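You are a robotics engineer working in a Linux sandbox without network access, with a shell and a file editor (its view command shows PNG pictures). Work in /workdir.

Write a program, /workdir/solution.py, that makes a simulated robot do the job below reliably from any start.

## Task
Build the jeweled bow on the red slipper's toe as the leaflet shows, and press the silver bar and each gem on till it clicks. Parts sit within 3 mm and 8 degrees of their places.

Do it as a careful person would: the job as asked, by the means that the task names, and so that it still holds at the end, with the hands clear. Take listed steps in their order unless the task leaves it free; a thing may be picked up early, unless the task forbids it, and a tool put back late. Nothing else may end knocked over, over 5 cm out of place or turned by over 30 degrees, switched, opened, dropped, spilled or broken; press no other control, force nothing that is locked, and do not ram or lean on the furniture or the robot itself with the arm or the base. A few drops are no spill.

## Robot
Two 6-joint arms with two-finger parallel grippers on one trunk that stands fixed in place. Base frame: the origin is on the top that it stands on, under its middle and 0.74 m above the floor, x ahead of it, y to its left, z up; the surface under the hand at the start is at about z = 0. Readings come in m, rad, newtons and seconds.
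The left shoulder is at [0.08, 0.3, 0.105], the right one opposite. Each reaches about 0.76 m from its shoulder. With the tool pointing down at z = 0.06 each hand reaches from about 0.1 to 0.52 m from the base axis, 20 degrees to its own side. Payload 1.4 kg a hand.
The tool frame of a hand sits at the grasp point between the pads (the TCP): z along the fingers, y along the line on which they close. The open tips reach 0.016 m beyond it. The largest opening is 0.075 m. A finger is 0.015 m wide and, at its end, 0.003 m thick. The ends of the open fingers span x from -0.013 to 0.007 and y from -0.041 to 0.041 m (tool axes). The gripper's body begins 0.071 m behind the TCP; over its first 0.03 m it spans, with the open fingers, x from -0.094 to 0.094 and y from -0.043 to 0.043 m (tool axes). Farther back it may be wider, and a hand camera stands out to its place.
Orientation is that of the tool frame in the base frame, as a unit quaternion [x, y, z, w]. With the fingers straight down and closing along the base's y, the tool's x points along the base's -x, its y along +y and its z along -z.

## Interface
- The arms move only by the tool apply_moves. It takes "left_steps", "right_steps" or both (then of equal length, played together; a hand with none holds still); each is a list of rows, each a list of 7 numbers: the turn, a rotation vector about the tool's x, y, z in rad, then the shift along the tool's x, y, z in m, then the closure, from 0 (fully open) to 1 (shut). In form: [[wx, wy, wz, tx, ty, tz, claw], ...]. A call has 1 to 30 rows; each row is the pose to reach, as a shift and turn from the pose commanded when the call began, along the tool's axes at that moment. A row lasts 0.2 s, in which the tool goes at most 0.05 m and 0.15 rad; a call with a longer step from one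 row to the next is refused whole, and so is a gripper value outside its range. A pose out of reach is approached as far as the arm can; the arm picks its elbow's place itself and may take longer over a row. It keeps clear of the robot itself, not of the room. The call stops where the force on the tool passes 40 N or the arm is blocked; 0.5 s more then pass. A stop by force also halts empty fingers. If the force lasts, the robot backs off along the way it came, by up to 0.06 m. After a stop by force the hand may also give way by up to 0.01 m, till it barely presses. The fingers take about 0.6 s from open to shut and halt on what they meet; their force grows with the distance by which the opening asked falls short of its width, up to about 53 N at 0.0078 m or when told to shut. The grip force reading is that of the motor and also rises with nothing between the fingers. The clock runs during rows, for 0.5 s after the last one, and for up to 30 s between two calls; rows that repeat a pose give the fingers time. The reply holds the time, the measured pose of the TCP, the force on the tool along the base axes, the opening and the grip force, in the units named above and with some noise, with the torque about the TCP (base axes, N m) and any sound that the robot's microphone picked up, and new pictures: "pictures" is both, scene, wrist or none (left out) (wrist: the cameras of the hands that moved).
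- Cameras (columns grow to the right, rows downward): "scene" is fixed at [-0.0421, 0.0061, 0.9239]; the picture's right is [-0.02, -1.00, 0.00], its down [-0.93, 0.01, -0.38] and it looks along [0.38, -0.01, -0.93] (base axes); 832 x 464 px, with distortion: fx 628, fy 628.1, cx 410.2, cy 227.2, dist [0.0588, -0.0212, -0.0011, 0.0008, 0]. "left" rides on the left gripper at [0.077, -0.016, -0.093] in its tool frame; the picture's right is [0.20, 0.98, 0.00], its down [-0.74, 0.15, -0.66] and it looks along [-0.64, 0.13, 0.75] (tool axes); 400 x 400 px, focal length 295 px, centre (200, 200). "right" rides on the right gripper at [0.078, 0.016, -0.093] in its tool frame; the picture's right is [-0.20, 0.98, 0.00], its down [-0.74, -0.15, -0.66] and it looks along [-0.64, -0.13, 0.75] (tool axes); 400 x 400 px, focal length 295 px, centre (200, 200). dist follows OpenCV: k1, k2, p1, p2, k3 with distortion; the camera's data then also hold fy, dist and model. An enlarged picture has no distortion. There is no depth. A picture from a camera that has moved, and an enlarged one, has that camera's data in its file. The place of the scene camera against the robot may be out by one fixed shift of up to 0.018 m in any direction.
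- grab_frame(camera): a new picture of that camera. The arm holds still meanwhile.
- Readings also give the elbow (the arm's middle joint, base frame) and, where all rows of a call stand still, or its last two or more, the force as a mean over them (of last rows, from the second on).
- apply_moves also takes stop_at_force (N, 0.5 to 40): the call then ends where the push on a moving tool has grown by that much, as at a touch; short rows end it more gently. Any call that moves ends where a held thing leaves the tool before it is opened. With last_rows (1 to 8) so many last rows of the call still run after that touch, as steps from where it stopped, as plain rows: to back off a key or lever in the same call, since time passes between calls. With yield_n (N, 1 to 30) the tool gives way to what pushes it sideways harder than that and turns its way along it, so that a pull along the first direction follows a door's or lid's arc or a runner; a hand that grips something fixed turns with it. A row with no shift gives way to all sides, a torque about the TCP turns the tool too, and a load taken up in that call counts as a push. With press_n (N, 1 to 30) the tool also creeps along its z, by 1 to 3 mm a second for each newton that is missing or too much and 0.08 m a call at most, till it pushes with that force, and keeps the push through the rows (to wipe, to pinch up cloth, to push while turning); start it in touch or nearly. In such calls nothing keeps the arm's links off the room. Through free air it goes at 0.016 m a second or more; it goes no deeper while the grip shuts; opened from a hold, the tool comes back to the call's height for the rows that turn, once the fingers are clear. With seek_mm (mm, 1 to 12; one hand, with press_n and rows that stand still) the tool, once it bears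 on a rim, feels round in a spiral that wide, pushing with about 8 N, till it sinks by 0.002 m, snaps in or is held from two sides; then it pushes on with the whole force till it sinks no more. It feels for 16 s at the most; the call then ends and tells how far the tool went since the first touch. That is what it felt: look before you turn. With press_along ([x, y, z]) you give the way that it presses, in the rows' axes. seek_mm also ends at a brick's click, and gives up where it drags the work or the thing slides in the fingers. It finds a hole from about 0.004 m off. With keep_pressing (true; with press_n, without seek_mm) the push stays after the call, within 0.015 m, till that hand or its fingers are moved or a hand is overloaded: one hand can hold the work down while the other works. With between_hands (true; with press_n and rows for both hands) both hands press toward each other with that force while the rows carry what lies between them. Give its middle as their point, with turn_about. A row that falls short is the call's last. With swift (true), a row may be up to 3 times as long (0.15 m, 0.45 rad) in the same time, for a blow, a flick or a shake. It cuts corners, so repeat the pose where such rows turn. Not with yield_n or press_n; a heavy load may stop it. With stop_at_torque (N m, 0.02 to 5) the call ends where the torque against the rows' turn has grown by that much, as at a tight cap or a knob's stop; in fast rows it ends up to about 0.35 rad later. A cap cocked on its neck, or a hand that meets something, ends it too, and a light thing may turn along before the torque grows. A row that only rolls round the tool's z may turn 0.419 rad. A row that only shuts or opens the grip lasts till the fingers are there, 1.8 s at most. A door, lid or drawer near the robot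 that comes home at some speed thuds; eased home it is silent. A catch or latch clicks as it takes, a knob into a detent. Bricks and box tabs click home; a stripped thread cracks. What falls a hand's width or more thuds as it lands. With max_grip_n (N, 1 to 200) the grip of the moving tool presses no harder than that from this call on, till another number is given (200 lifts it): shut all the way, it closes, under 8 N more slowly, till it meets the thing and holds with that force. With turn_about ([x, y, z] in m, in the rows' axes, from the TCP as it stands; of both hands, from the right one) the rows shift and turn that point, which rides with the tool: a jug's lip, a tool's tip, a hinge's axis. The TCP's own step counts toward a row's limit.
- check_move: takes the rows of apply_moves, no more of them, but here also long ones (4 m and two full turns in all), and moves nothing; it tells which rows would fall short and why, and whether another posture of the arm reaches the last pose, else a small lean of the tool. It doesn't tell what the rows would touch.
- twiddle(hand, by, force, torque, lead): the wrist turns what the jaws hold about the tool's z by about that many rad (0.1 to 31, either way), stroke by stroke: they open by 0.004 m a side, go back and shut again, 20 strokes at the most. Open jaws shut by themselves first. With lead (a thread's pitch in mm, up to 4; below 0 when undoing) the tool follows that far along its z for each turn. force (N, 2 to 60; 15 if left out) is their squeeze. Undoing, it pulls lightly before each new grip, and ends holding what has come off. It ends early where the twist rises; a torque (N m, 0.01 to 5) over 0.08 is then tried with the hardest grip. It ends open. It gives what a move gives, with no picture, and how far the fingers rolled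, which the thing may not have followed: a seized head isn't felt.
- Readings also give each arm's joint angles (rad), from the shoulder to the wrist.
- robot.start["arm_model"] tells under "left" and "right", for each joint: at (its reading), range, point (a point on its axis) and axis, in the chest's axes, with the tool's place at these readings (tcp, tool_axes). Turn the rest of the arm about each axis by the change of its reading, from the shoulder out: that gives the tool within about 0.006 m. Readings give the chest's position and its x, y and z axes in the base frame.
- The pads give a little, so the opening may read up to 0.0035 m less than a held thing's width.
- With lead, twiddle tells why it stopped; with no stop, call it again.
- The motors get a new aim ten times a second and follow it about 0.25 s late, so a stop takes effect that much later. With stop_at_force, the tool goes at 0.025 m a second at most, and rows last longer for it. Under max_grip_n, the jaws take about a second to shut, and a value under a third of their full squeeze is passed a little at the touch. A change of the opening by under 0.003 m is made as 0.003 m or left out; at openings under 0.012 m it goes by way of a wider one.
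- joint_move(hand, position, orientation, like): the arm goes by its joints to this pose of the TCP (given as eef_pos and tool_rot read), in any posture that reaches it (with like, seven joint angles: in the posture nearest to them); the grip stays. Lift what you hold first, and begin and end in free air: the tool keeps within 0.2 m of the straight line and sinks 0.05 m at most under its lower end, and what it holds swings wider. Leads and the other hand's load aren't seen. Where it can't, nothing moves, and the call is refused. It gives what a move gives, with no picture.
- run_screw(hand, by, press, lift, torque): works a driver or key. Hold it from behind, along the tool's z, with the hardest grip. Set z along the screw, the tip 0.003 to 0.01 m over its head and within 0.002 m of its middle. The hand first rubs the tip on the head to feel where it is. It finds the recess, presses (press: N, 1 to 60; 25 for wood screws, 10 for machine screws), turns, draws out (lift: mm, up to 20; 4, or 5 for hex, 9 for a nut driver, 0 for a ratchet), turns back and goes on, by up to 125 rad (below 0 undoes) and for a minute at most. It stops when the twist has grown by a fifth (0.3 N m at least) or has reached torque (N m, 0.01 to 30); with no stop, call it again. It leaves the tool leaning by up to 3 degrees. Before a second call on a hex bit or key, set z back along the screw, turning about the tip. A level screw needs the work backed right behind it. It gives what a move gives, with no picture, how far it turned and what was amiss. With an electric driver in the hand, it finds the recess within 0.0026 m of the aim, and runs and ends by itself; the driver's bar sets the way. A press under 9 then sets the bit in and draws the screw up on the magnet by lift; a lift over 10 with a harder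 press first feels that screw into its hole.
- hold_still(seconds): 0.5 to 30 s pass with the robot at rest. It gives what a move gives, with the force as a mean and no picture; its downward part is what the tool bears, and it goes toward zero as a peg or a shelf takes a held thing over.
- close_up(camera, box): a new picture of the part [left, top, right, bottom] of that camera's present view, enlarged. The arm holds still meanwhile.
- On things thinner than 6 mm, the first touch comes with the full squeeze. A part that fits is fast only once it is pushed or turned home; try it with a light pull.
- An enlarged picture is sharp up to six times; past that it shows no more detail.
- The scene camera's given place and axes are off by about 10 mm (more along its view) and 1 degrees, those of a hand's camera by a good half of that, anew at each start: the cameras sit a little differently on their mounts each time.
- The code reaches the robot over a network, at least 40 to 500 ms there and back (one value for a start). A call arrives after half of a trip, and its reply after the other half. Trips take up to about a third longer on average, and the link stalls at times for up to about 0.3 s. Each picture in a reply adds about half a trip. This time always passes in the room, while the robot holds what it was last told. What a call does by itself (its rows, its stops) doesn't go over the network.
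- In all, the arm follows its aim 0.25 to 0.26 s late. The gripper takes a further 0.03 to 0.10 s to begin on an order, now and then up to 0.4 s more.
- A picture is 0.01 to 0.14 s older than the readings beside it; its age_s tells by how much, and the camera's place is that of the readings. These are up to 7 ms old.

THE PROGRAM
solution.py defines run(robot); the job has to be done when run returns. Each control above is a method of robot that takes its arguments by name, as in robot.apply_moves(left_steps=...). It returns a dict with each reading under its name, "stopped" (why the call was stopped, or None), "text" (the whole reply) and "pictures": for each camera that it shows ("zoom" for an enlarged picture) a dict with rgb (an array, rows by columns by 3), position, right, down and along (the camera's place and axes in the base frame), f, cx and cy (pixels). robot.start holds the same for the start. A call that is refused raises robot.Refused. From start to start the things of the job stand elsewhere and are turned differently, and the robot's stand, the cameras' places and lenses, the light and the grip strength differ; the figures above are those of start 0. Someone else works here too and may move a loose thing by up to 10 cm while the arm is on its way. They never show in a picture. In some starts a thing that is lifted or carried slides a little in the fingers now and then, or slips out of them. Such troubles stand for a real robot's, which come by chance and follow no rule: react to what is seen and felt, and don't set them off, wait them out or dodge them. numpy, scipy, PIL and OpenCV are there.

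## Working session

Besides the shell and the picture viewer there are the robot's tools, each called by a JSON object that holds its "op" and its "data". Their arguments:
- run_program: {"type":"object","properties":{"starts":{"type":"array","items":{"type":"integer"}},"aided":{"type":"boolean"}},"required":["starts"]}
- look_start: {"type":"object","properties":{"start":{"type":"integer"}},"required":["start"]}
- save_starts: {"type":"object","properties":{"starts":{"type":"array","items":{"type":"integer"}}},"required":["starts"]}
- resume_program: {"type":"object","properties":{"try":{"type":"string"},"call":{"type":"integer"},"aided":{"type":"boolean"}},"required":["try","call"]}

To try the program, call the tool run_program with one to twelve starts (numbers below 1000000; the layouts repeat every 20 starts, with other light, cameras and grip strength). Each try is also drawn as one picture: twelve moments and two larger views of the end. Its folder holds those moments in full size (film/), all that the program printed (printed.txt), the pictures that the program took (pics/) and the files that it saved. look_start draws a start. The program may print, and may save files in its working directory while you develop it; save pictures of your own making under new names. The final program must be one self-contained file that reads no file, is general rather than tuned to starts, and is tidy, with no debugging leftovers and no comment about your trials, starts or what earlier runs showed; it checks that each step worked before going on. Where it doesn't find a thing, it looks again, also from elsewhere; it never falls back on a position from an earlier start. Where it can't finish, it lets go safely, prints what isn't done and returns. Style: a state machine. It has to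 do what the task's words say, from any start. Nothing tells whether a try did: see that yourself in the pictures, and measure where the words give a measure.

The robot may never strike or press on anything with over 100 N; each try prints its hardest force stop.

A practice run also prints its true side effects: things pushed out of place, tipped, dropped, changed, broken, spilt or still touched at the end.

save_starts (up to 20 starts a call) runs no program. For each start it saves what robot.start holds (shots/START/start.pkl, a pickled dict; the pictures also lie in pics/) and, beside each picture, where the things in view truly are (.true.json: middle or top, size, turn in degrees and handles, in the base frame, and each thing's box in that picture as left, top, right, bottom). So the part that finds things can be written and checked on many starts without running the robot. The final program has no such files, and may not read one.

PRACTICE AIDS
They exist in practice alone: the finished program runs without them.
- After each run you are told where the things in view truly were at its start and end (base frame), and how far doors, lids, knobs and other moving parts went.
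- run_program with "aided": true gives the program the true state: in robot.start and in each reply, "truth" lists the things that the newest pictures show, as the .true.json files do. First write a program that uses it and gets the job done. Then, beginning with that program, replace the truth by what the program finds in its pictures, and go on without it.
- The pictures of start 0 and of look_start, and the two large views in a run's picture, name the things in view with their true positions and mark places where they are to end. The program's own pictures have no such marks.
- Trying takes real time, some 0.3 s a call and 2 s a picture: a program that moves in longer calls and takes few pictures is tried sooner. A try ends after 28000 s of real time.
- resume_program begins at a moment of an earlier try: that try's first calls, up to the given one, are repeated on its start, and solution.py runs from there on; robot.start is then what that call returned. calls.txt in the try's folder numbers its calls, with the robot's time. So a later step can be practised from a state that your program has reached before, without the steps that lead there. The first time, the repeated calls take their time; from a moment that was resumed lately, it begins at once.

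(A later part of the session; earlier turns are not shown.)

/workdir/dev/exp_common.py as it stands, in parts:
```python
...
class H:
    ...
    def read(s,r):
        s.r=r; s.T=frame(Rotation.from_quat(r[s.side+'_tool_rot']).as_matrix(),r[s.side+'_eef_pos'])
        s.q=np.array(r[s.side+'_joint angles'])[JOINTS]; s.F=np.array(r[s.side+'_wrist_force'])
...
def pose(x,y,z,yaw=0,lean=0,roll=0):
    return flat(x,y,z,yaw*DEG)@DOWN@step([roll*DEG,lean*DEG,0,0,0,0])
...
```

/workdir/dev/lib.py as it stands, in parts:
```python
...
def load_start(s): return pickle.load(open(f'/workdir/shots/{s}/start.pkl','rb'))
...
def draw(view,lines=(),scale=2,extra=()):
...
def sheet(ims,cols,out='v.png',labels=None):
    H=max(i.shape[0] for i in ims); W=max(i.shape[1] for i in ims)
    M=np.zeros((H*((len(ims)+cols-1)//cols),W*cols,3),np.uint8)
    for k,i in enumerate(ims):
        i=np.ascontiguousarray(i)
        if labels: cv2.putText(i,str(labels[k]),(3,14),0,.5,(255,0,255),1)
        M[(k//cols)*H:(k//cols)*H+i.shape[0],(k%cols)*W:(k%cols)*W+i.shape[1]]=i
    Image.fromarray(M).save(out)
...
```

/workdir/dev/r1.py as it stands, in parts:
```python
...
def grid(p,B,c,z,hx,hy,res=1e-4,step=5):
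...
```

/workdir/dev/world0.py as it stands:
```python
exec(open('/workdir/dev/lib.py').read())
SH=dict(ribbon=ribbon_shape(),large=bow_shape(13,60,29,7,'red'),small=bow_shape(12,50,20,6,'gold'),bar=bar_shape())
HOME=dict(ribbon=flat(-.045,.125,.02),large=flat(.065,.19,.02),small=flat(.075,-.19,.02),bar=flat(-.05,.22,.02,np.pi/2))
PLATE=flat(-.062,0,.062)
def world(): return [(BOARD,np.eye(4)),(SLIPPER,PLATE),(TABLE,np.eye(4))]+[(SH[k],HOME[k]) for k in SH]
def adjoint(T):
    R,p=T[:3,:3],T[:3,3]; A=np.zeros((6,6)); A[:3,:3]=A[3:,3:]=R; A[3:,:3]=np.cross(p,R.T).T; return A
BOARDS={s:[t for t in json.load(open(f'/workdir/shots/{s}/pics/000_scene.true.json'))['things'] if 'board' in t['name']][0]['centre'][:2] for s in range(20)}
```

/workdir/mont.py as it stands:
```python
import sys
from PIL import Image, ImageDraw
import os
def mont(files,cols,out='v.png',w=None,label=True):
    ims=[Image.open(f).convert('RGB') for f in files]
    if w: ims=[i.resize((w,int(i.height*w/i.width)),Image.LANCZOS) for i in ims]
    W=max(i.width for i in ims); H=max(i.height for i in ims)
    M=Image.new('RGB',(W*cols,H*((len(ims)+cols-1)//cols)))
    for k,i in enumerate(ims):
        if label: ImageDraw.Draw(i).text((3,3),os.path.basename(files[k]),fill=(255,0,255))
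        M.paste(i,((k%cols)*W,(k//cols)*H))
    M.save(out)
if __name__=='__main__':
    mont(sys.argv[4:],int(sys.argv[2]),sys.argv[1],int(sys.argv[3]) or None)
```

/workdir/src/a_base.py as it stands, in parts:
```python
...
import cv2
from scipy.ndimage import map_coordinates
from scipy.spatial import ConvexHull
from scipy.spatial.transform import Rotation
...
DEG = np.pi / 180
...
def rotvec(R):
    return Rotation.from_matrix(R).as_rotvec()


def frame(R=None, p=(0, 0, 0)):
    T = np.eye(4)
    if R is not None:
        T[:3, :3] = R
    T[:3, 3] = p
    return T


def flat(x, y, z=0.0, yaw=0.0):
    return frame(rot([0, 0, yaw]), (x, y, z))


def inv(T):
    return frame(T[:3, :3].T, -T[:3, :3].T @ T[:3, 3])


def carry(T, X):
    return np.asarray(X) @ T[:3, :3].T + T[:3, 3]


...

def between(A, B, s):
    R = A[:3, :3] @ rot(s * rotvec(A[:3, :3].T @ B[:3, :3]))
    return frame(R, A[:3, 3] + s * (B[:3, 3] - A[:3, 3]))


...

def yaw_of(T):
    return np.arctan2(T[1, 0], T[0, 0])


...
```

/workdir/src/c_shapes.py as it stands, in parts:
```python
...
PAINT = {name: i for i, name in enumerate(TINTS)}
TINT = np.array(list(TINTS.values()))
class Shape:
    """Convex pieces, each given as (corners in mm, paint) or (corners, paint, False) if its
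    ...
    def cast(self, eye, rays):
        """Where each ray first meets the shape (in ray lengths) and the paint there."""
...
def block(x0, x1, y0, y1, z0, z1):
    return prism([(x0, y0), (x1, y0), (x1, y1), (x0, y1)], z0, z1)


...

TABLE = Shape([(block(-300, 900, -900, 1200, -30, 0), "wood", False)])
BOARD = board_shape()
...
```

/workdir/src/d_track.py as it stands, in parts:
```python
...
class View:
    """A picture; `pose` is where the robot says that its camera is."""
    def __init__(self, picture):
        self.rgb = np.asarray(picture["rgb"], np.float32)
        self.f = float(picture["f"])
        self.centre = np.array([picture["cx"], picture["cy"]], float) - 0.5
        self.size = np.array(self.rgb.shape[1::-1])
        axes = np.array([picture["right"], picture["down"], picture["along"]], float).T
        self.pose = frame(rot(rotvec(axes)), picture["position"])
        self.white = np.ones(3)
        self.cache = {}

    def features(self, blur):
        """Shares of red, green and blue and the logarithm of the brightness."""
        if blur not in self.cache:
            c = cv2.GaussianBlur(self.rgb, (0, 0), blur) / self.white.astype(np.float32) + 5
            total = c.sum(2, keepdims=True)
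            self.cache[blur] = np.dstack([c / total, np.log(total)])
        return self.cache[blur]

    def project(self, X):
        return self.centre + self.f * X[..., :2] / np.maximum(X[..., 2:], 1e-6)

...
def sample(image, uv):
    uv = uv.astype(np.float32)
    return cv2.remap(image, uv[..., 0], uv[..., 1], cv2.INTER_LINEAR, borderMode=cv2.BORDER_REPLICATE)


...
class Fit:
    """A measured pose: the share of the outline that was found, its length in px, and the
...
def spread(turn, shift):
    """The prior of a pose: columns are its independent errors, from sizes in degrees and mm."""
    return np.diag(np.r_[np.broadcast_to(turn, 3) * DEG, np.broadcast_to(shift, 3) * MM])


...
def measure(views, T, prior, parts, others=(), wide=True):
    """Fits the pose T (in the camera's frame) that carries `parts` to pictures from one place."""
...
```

View /workdir/a.png

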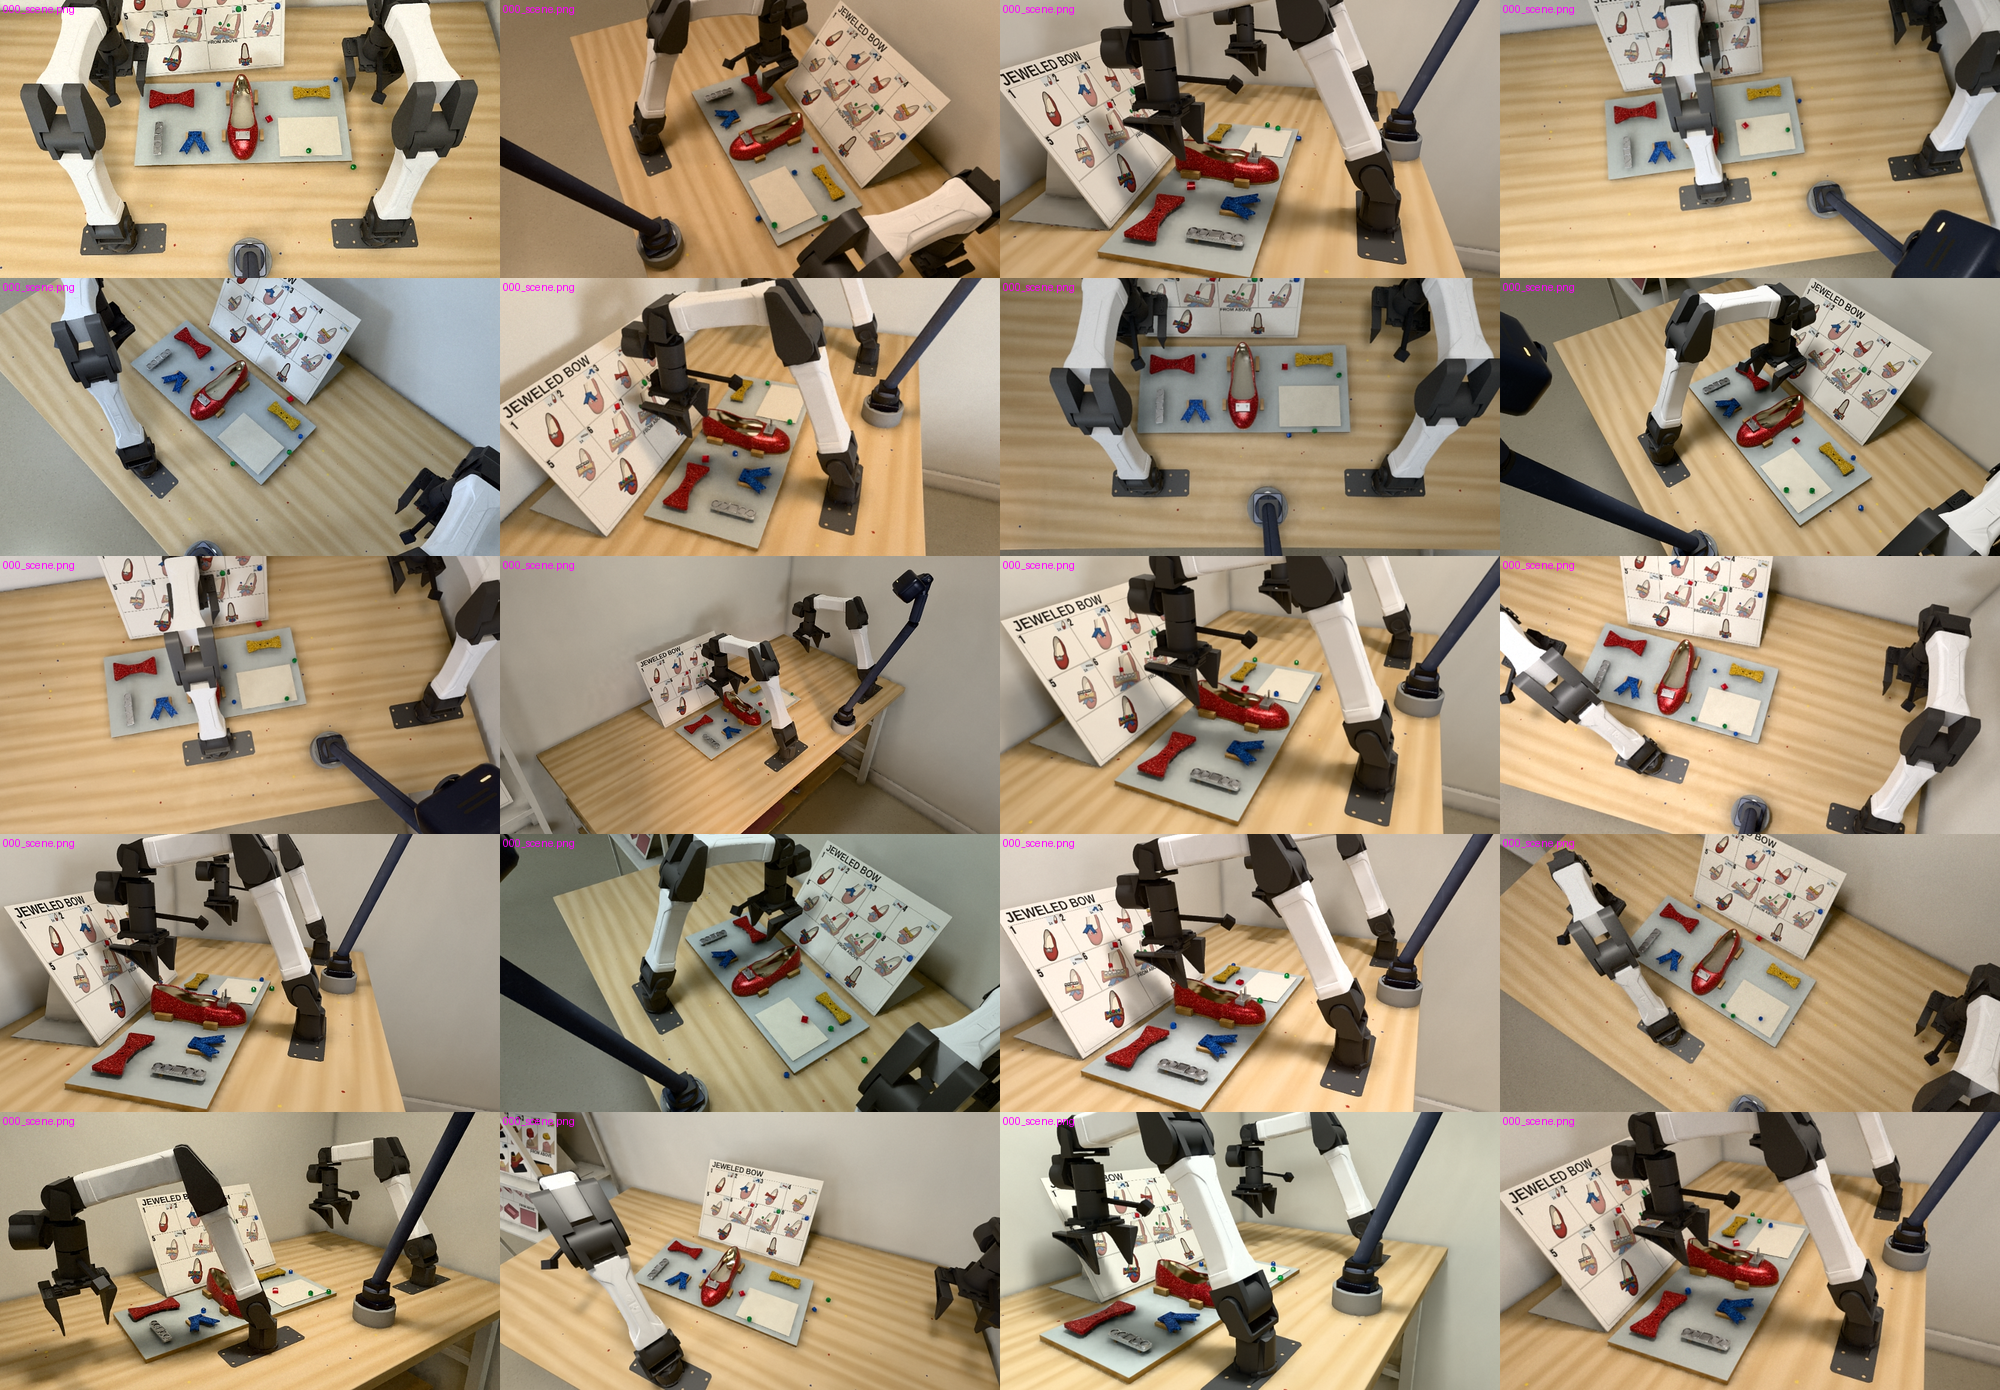

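```bash
cd /workdir; python3 - <<'EOF'
exec(open('dev/world0.py').read())
for s in range(20):
    p=load_start(s)['pictures']['scene']; print(s,p.get('model'),p.get('dist'),p['f'],p.get('fy'),end=' | ')
    for t in json.load(open(f'shots/{s}/pics/000_scene.true.json'))['things']:
        if 'leaf' in t['name']: print(t['size'],t['foot_top_z'],end='')
    print()
EOF
python3 mont.py a.png 2 832 runs/005_start12/pics/001_zoom.png runs/005_start6/pics/001_zoom.png runs/005_start7/pics/001_zoom.png runs/005_start0/pics/001_zoom.png
```

```text
0 radial [ 0.0588 -0.0212 -0.0011  0.0008  0.    ] 628.0 628.1 | [0.42, 0.193, 0.265] [0.0, 0.265]
1 radial [ 0.0588 -0.0212 -0.0011  0.0008  0.    ] 628.0 628.1 | [0.42, 0.193, 0.265] [0.0, 0.265]
2 radial [ 0.0588 -0.0212 -0.0011  0.0008  0.    ] 628.0 628.1 | [0.42, 0.193, 0.265] [0.0, 0.265]
3 radial [ 0.0588 -0.0212 -0.0011  0.0008  0.    ] 628.0 628.1 | [0.42, 0.193, 0.265] [0.0, 0.265]
4 radial [ 0.0588 -0.0212 -0.0011  0.0008  0.    ] 611.5 611.6 | 
5 radial [ 0.0588 -0.0212 -0.0011  0.0008  0.    ] 628.0 628.1 | [0.42, 0.193, 0.265] [0.0, 0.265]
6 radial [ 0.0588 -0.0212 -0.0011  0.0008  0.    ] 610.5 610.5 | [0.42, 0.193, 0.265] [0.0, 0.265]
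7 radial [ 0.0588 -0.0212 -0.0011  0.0008  0.    ] 628.0 628.1 | [0.42, 0.193, 0.265] [0.0, 0.265]
8 radial [ 0.0588 -0.0212 -0.0011  0.0008  0.    ] 628.0 628.1 | [0.42, 0.193, 0.265] [0.0, 0.265]
9 radial [ 0.0588 -0.0212 -0.0011  0.0008  0.    ] 628.0 628.1 | [0.42, 0.193, 0.265] [0.0, 0.265]
10 radial [ 0.0588 -0.0212 -0.0011  0.0008  0.    ] 628.0 628.1 | [0.42, 0.193, 0.265] [0.0, 0.265]
11 radial [ 0.0588 -0.0212 -0.0011  0.0008  0.    ] 628.0 628.1 | 
12 radial [ 0.0588 -0.0212 -0.0011  0.0008  0.    ] 591.7 591.8 | [0.42, 0.193, 0.265] [0.0, 0.265]
13 radial [ 0.0588 -0.0212 -0.0011  0.0008  0.    ] 628.0 628.1 | [0.42, 0.193, 0.265] [0.0, 0.265]
14 radial [ 0.0588 -0.0212 -0.0011  0.0008  0.    ] 628.0 628.1 | [0.42, 0.193, 0.265] [0.0, 0.265]
15 radial [ 0.0588 -0.0212 -0.0011  0.0008  0.    ] 628.0 628.1 | 
16 radial [ 0.0588 -0.0212 -0.0011  0.0008  0.    ] 628.0 628.1 | 
17 radial [ 0.0588 -0.0212 -0.0011  0.0008  0.    ] 386.9 387.0 | 
18 radial [ 0.0588 -0.0212 -0.0011  0.0008  0.    ] 628.0 628.1 | [0.42, 0.193, 0.265] [0.0, 0.265]
19 radial [ 0.0588 -0.0212 -0.0011  0.0008  0.    ] 628.0 628.1 | [0.42, 0.193, 0.265] [0.0, 0.265]Traceback (most recent call last):
  File "/workdir/mont.py", line 14, in <module>
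    mont(sys.argv[4:],int(sys.argv[2]),sys.argv[1],int(sys.argv[3]) or None)
    ~~~~^^^^^^^^^^^^^^^^^^^^^^^^^^^^^^^^^^^^^^^^^^^^^^^^^^^^^^^^^^^^^^^^^^^^
  File "/workdir/mont.py", line 5, in mont
    ims=[Image.open(f).convert('RGB') for f in files]
         ~~~~~~~~~~^^^
    fp = builtins.open(filename, "rb")
FileNotFoundError: [Errno 2] No such file or directory: 'runs/005_start12/pics/001_zoom.png'
```

View /workdir/a.png

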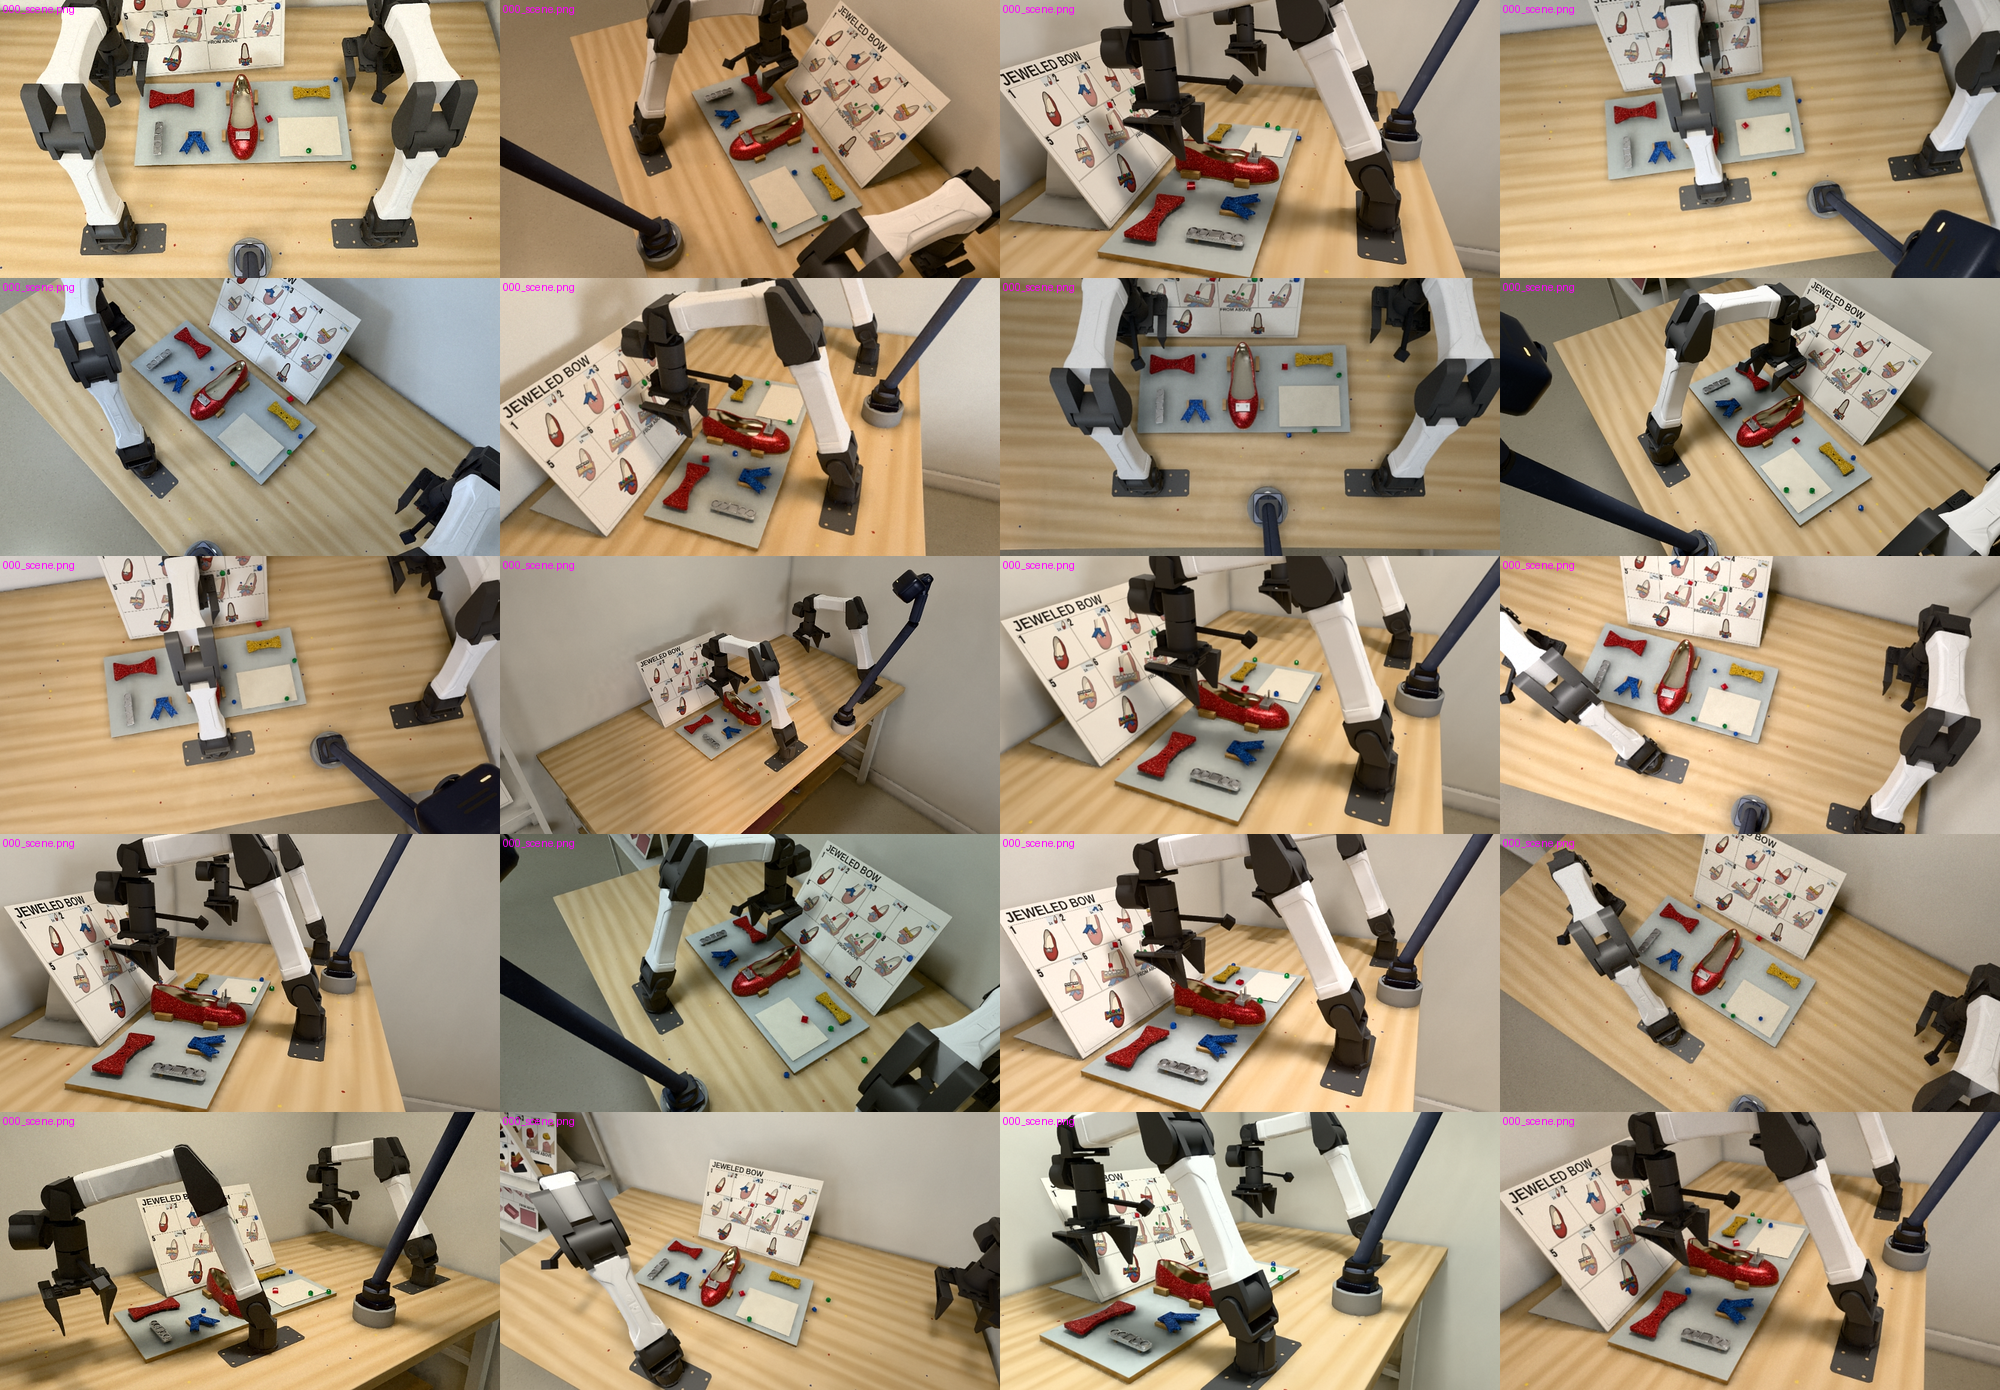

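```bash
cd /workdir; python3 - <<'EOF'
import re
s=open('src/a_base.py').read()
s=s.replace("from scipy.ndimage import map_coordinates\n","")
s=s.replace('''def between(A''','''def adjoint(T):
    """Takes a small step in the axes of T into the axes in which T is given."""
    A = np.kron(np.eye(2), T[:3, :3])
    A[3:, :3] = np.cross(T[:3, 3], T[:3, :3].T).T
    return A


def between(A''')
s=s.replace('''def yaw_of(T)''','''def grid(*axes):
    """Every combination of the values on these axes, one in a row."""
    return np.stack(np.meshgrid(*axes, indexing="ij"), -1).reshape(-1, len(axes))


def yaw_of(T)''')
open('src/a_base.py','w').write(s)
s=open('src/c_shapes.py').read()
s=s.replace('''TABLE = Shape''','''def leaflet_shape():
    """In the frame of the middle of its lower edge; it leans back along x."""
    side = [(0, 2), (3, 0), (186.5, 262.5), (183.5, 264.5)]
    return Shape([([(x, y, z) for x, z in side for y in (-210, 210)], "paper")])


def finger_shape(side):
    """In the tool's axes, with its pad at y = 0 and its back toward `side`."""
    cuts = [block(a, b, side * inner, side * outer, z, z) for z, a, b, inner, outer in (
        (16, -5.6, 5.4, 0, 2.8), (2.3, -17.7, 5.5, 0, 5.2), (-11.2, -29.4, 5.5, 0.76, 7.6),
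        (-45, -59.7, 7.2, 2.8, 20), (-53, -94, 9, 2.8, 25), (-64, -94, 9, 2.8, 25))]
    pieces = [(a + b, "finger") for a, b in zip(cuts, cuts[1:])]
    return Shape(pieces[:3] + [piece + (False,) for piece in pieces[3:]])


def hand_parts(width):
    return [(FINGERS[0], flat(0, width / 2)), (FINGERS[1], flat(0, -width / 2)), (PALM, np.eye(4))]


FINGERS = finger_shape(1), finger_shape(-1)
PALM = Shape([(block(-96, 12, -45, 45, -101, -54), "finger", False)])
LEAFLET = leaflet_shape()
TABLE = Shape''')
open('src/c_shapes.py','w').write(s)
s=open('dev/world0.py').read()
s=re.sub(r'def adjoint.*\n.*\n','',s)
open('dev/world0.py','w').write(s)
EOF
cat > src/e_find.py <<'EOF'

# ---------------------------------------------------------------- finding things anywhere

def resemblance(view, paint, blur):
    """For each pixel, how much it looks like the paint: 0 to 1."""
    shares = view.features(blur)[..., :3]
    warmth = shares[..., 0] - shares[..., 2]
    if paint == "wood":
        return np.clip((warmth - 0.05) / 0.08, 0, 1) * (warmth < 0.38)
    if paint in ("board", "paper"):
        bright = view.features(blur)[..., 3] > np.log(1.0 if paint == "board" else 1.6) + np.log(view.level)
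        return np.clip(2 - np.linalg.norm(shares - TINT[PAINT[paint]], axis=2) / 0.05, 0, 1) * bright
    return np.clip(2 - np.linalg.norm(shares - TINT[PAINT[paint]], axis=2) / 0.12, 0, 1)


def best_place(view, T, marks, places):
    """The place (x, y, yaw, in the frame T of the camera's) at which the marks, points for each
    paint, fall best on their colours; and that score, 0 to 1."""
    score = np.zeros(len(places))
    c, s = np.cos(places[:, 2:]), np.sin(places[:, 2:])
    for paint, X in marks:
        image = np.pad(resemblance(view, paint, 2.0), 1)
        there = np.stack([places[:, :1] + c * X[:, 0] - s * X[:, 1],
                          places[:, 1:2] + s * X[:, 0] + c * X[:, 1], 0 * c + X[:, 2]], -1)
        uv = np.clip(view.project(carry(T, there)) + 1.5, 0, view.size + 1).astype(int)
        score += image[uv[..., 1], uv[..., 0]].mean(1) / len(marks)
    x, y, yaw = places[score.argmax()]
    return flat(x, y, 0, yaw), score.max()


def top_points(scene, paint, count, reach=(0.14, 0.3)):
    """Points of that paint on the things of the scene, as seen from high above."""
    above = frame(np.diag([1.0, -1, -1]), (0, 0, 5))
    xy = grid(*(np.arange(-r, r, 0.006) for r in reach))
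    rays = np.c_[xy / 5, np.ones(len(xy))]
    depth, found = cast([(shape, above @ T) for shape, T in scene], rays)
    X = carry(above, (rays * np.minimum(depth, 9)[:, None])[found == PAINT[paint]])
    return X[np.random.default_rng(0).permutation(len(X))[:count]]


def balance(view, T, scene):
    """Takes the board's grey as white, if enough of it is in view."""
    uv = grid(*(np.linspace(4, n - 5, 36) for n in view.size))
    paint = cast([(shape, T @ P) for shape, P in scene], view.rays(uv))[1]
    colours = sample(view.rgb, uv[None])[0]
    for name in ("board", "pad"):
        seen = colours[(paint == PAINT[name]) & (colours.max(1) < 253) & (colours.sum(1) > 120)]
        if len(seen) >= 30:
            white = np.median(seen / seen.sum(1, keepdims=True), 0) / TINT[PAINT[name]]
            if np.abs(white / view.white - 1).max() < 0.25:
                view.set_white(white)
            return


def find_board(view, kit):
    """The board's pose in the frame of the scene camera; `kit` is what should lie on it."""
    pixels = view.rgb.reshape(-1, 3)
    pixels = pixels[pixels.max(1) < 253]
    white = pixels[np.argsort(pixels.min(1))[-len(pixels) // 20:]].mean(0)
    view.set_white(3 * white / white.sum() * [0.96, 1, 1.04])
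    scene = kit + [(TABLE, np.eye(4))]
    marks = [(paint, top_points(scene, paint, 30)) for paint in ("red", "gold", "blue", "board", "wood")]
    places = grid(np.arange(0.15, 0.6, 0.015), np.arange(-0.5, 0.5, 0.015), np.arange(-180, 180, 6) * DEG)
    T = inv(view.pose) @ best_place(view, inv(view.pose), marks, places)[0]
    fit = Fit(T)
    for prior in (spread((1, 1, 2.5), (10, 10, 10)), spread(1, 4)):
        balance(view, fit.T, scene)
        fit = measure([view], fit.T, prior, scene)
    return fit


def find_leaflet(view, T, others):
    """The leaflet's pose in the board's frame, which is at T in the camera's."""
    face = grid([0.004, 0.015, 0.05], np.linspace(-0.2, 0.2, 11))
    marks = [("paper", np.c_[face[:, 0] * 0.7, face[:, 1], face[:, 0] + 0.002]),
             ("wood", np.vstack([grid([-0.005, -0.012], np.linspace(-0.2, 0.2, 9), [0]),
                                 grid([-0.005, 0.02], [-0.23, -0.22, 0.22, 0.23], [0])]))]
    places = grid(np.arange(0.13, 0.22, 0.004), np.arange(-0.3, 0.3, 0.008), np.arange(-12, 13, 1.5) * DEG)
    place = best_place(view, T, marks, places)[0]
    others = [(shape, T @ P) for shape, P in others]
    fit = measure([view], T @ place, spread((0, 0, 1), (3, 8, 0)), [(LEAFLET, np.eye(4))], others)
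    fit.T = inv(T) @ fit.T
    return fit
EOF
python3 - <<'EOF'
s=open('/workdir/src/d_track.py').read()
s=s.replace('''        self.white = np.ones(3)
        self.cache = {}
''','''        self.level = float(np.median(self.rgb))
        self.set_white(np.ones(3))

    def set_white(self, white):
        self.white, self.cache = white, {}
''')
open('/workdir/src/d_track.py','w').write(s)
EOF
cat >> dev/world0.py <<'EOF'
def scene_view(s):
    p=dict(load_start(s)['pictures']['scene']); K=np.array([[p['f'],0,p['cx']-.5],[0,p['fy'],p['cy']-.5],[0,0,1]])
    p['rgb']=cv2.undistort(np.asarray(p['rgb']),K,np.array(p['dist'])); return View(p)
def truth(s): return json.load(open(f'/workdir/shots/{s}/pics/000_scene.true.json'))['things']
EOF
cat > dev/t5.py <<'EOF'
exec(open('/workdir/dev/world0.py').read())
import time
ims=[]
for s in range(20):
    v=scene_view(s); t=time.time(); kit=[w for w in world() if w[0] is not TABLE]
    f=find_board(v,kit); B=v.pose@f.T; t1=time.time()-t
    l=find_leaflet(v,f.T,world()); tl=[t for t in truth(s) if 'leaf' in t['name']]
    e=''
    if tl:
        L=flat(tl[0]['centre'][0]-BOARDS[s][0],tl[0]['centre'][1]-BOARDS[s][1],0,(tl[0]['yaw']+90)*DEG)@flat(-.0965,0); e=np.round([*(l.T[:2,3]-L[:2,3])*1e3,(yaw_of(l.T)-yaw_of(L))/DEG],1)
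    print(s,'%.1fs %.2f'%(t1,f.share),np.round((B[:3,3]-[*BOARDS[s],0])*1e3),np.round(rotvec(B[:3,:3])/DEG,1),np.round(v.white,2),'leaf %.2f %d'%(l.share,l.points),np.round(l.T[:2,3]*1e3),e)
    ims.append(cv2.resize(draw(v,f.outlines+l.outlines if l.outlines else f.outlines,1),(624,348),interpolation=cv2.INTER_AREA))
sheet([ims[i] for i in (1,2,3,9,12,15,16,17,18)],3)
EOF
python3 dev/t5.py
```

```text
0 1.7s 0.97 [ 22.   0. -12.] [-0.1 -0.5  0.5] [1.02 1.03 0.95] leaf 0.73 174 [160.  86.] [ 2.1 -1.4 -0.2]
1 1.4s 0.92 [ 3. 16.  5.] [ 0.5 -0.4 -0.1] [1.11 1.02 0.88] leaf 0.40 99 [156. -22.] [1.9 4.9 0.5]
2 1.5s 0.92 [-24.  -0.  12.] [ 0.1  0.9 -0.5] [1.04 1.02 0.95] leaf 0.32 81 [148.  81.] [-3.1 72.8 -0.6]
3 1.5s 0.86 [-6. -7. 11.] [-0.4 -0.5 -0.3] [1.   1.03 0.98] leaf 0.44 110 [145.  15.] [ 0.7  2.4 -0.1]
4 1.6s 0.97 [11. 15. 22.] [ 0.5 -0.1 -0.7] [0.9  1.01 1.08] leaf 0.47 117 [154.   3.] 
5 1.6s 0.89 [-31.   8. -12.] [ 1.   1.2 -0.6] [1.09 1.02 0.89] leaf 0.30 76 [155. 151.] [ 1.9 20.3 -0.1]
6 1.6s 0.97 [ -3. -11.   2.] [-1.   0.  -0.9] [0.97 1.02 1.01] leaf 0.76 168 [149.  59.] [ 0.9 -1.9  0.1]
7 1.5s 0.94 [  9.  -1. -15.] [-0.9  0.4 -0.1] [0.99 1.02 0.99] leaf 0.18 44 [169. -95.] [   5.7 -111.2    0.3]
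8 1.5s 0.86 [ 3.  1. -1.] [0.1 0.1 0.9] [1.02 1.02 0.96] leaf 0.49 116 [162.  -8.] [ 1.3  3.2 -0.2]
9 1.4s 0.79 [-5. 12. 12.] [ 0.6 -0.4 -1. ] [1.02 1.01 0.97] leaf 0.27 66 [164.  98.] [ 1.6 11.4 -0.2]
10 1.6s 0.95 [-10. -19.   4.] [ 0.   0.5 -0.4] [1.03 1.02 0.95] leaf 0.36 89 [171. 179.] [  6.8 134.6  -0.5]
11 1.6s 0.94 [-19.  27.  10.] [ 0.4  0.6 -0.3] [1.   1.01 0.99] leaf 0.66 153 [158.   7.] 
12 1.7s 0.94 [11. -4. 19.] [-0.6 -1.7  0.5] [1.02 1.02 0.96] leaf 0.27 65 [149.  47.] [-3.2 98.1 -0.5]
13 1.5s 0.94 [11. -7.  7.] [ 0.5 -0.6 -1.6] [0.93 1.05 1.02] leaf 0.35 87 [159. -46.] [0.6 4.7 0.4]
14 1.5s 0.96 [  5. -10.  -8.] [-0.3  0.2 -0.1] [1.   1.01 0.99] leaf 0.41 103 [147.  27.] [ 2.  -8.3 -0.7]
15 1.6s 0.93 [ 23. -19.  -4.] [-0.3  0.1  0.1] [1.01 1.02 0.97] leaf 0.55 137 [159.  -2.] 
16 1.4s 0.84 [ 0.  1. -7.] [-0.3  0.2  0.8] [1.04 1.04 0.93] leaf 0.17 20 [139. -61.] 
17 1.6s 0.96 [-4. -6.  1.] [ 0.2  1.2 -0.2] [1.01 1.03 0.97] leaf 0.55 122 [170.  -7.] 
18 1.6s 0.74 [23.  9. -1.] [-0.4  0.7  0.3] [0.98 1.04 0.99] leaf 0.23 54 [163.  50.] [ -1.2 133.4   1.1]
19 1.5s 0.92 [  2. -18.  -4.] [-0.8  0.8  0.3] [1.04 1.02 0.94] leaf 0.32 80 [152.  35.] [ 1.9 -9.5 -0.5]
```

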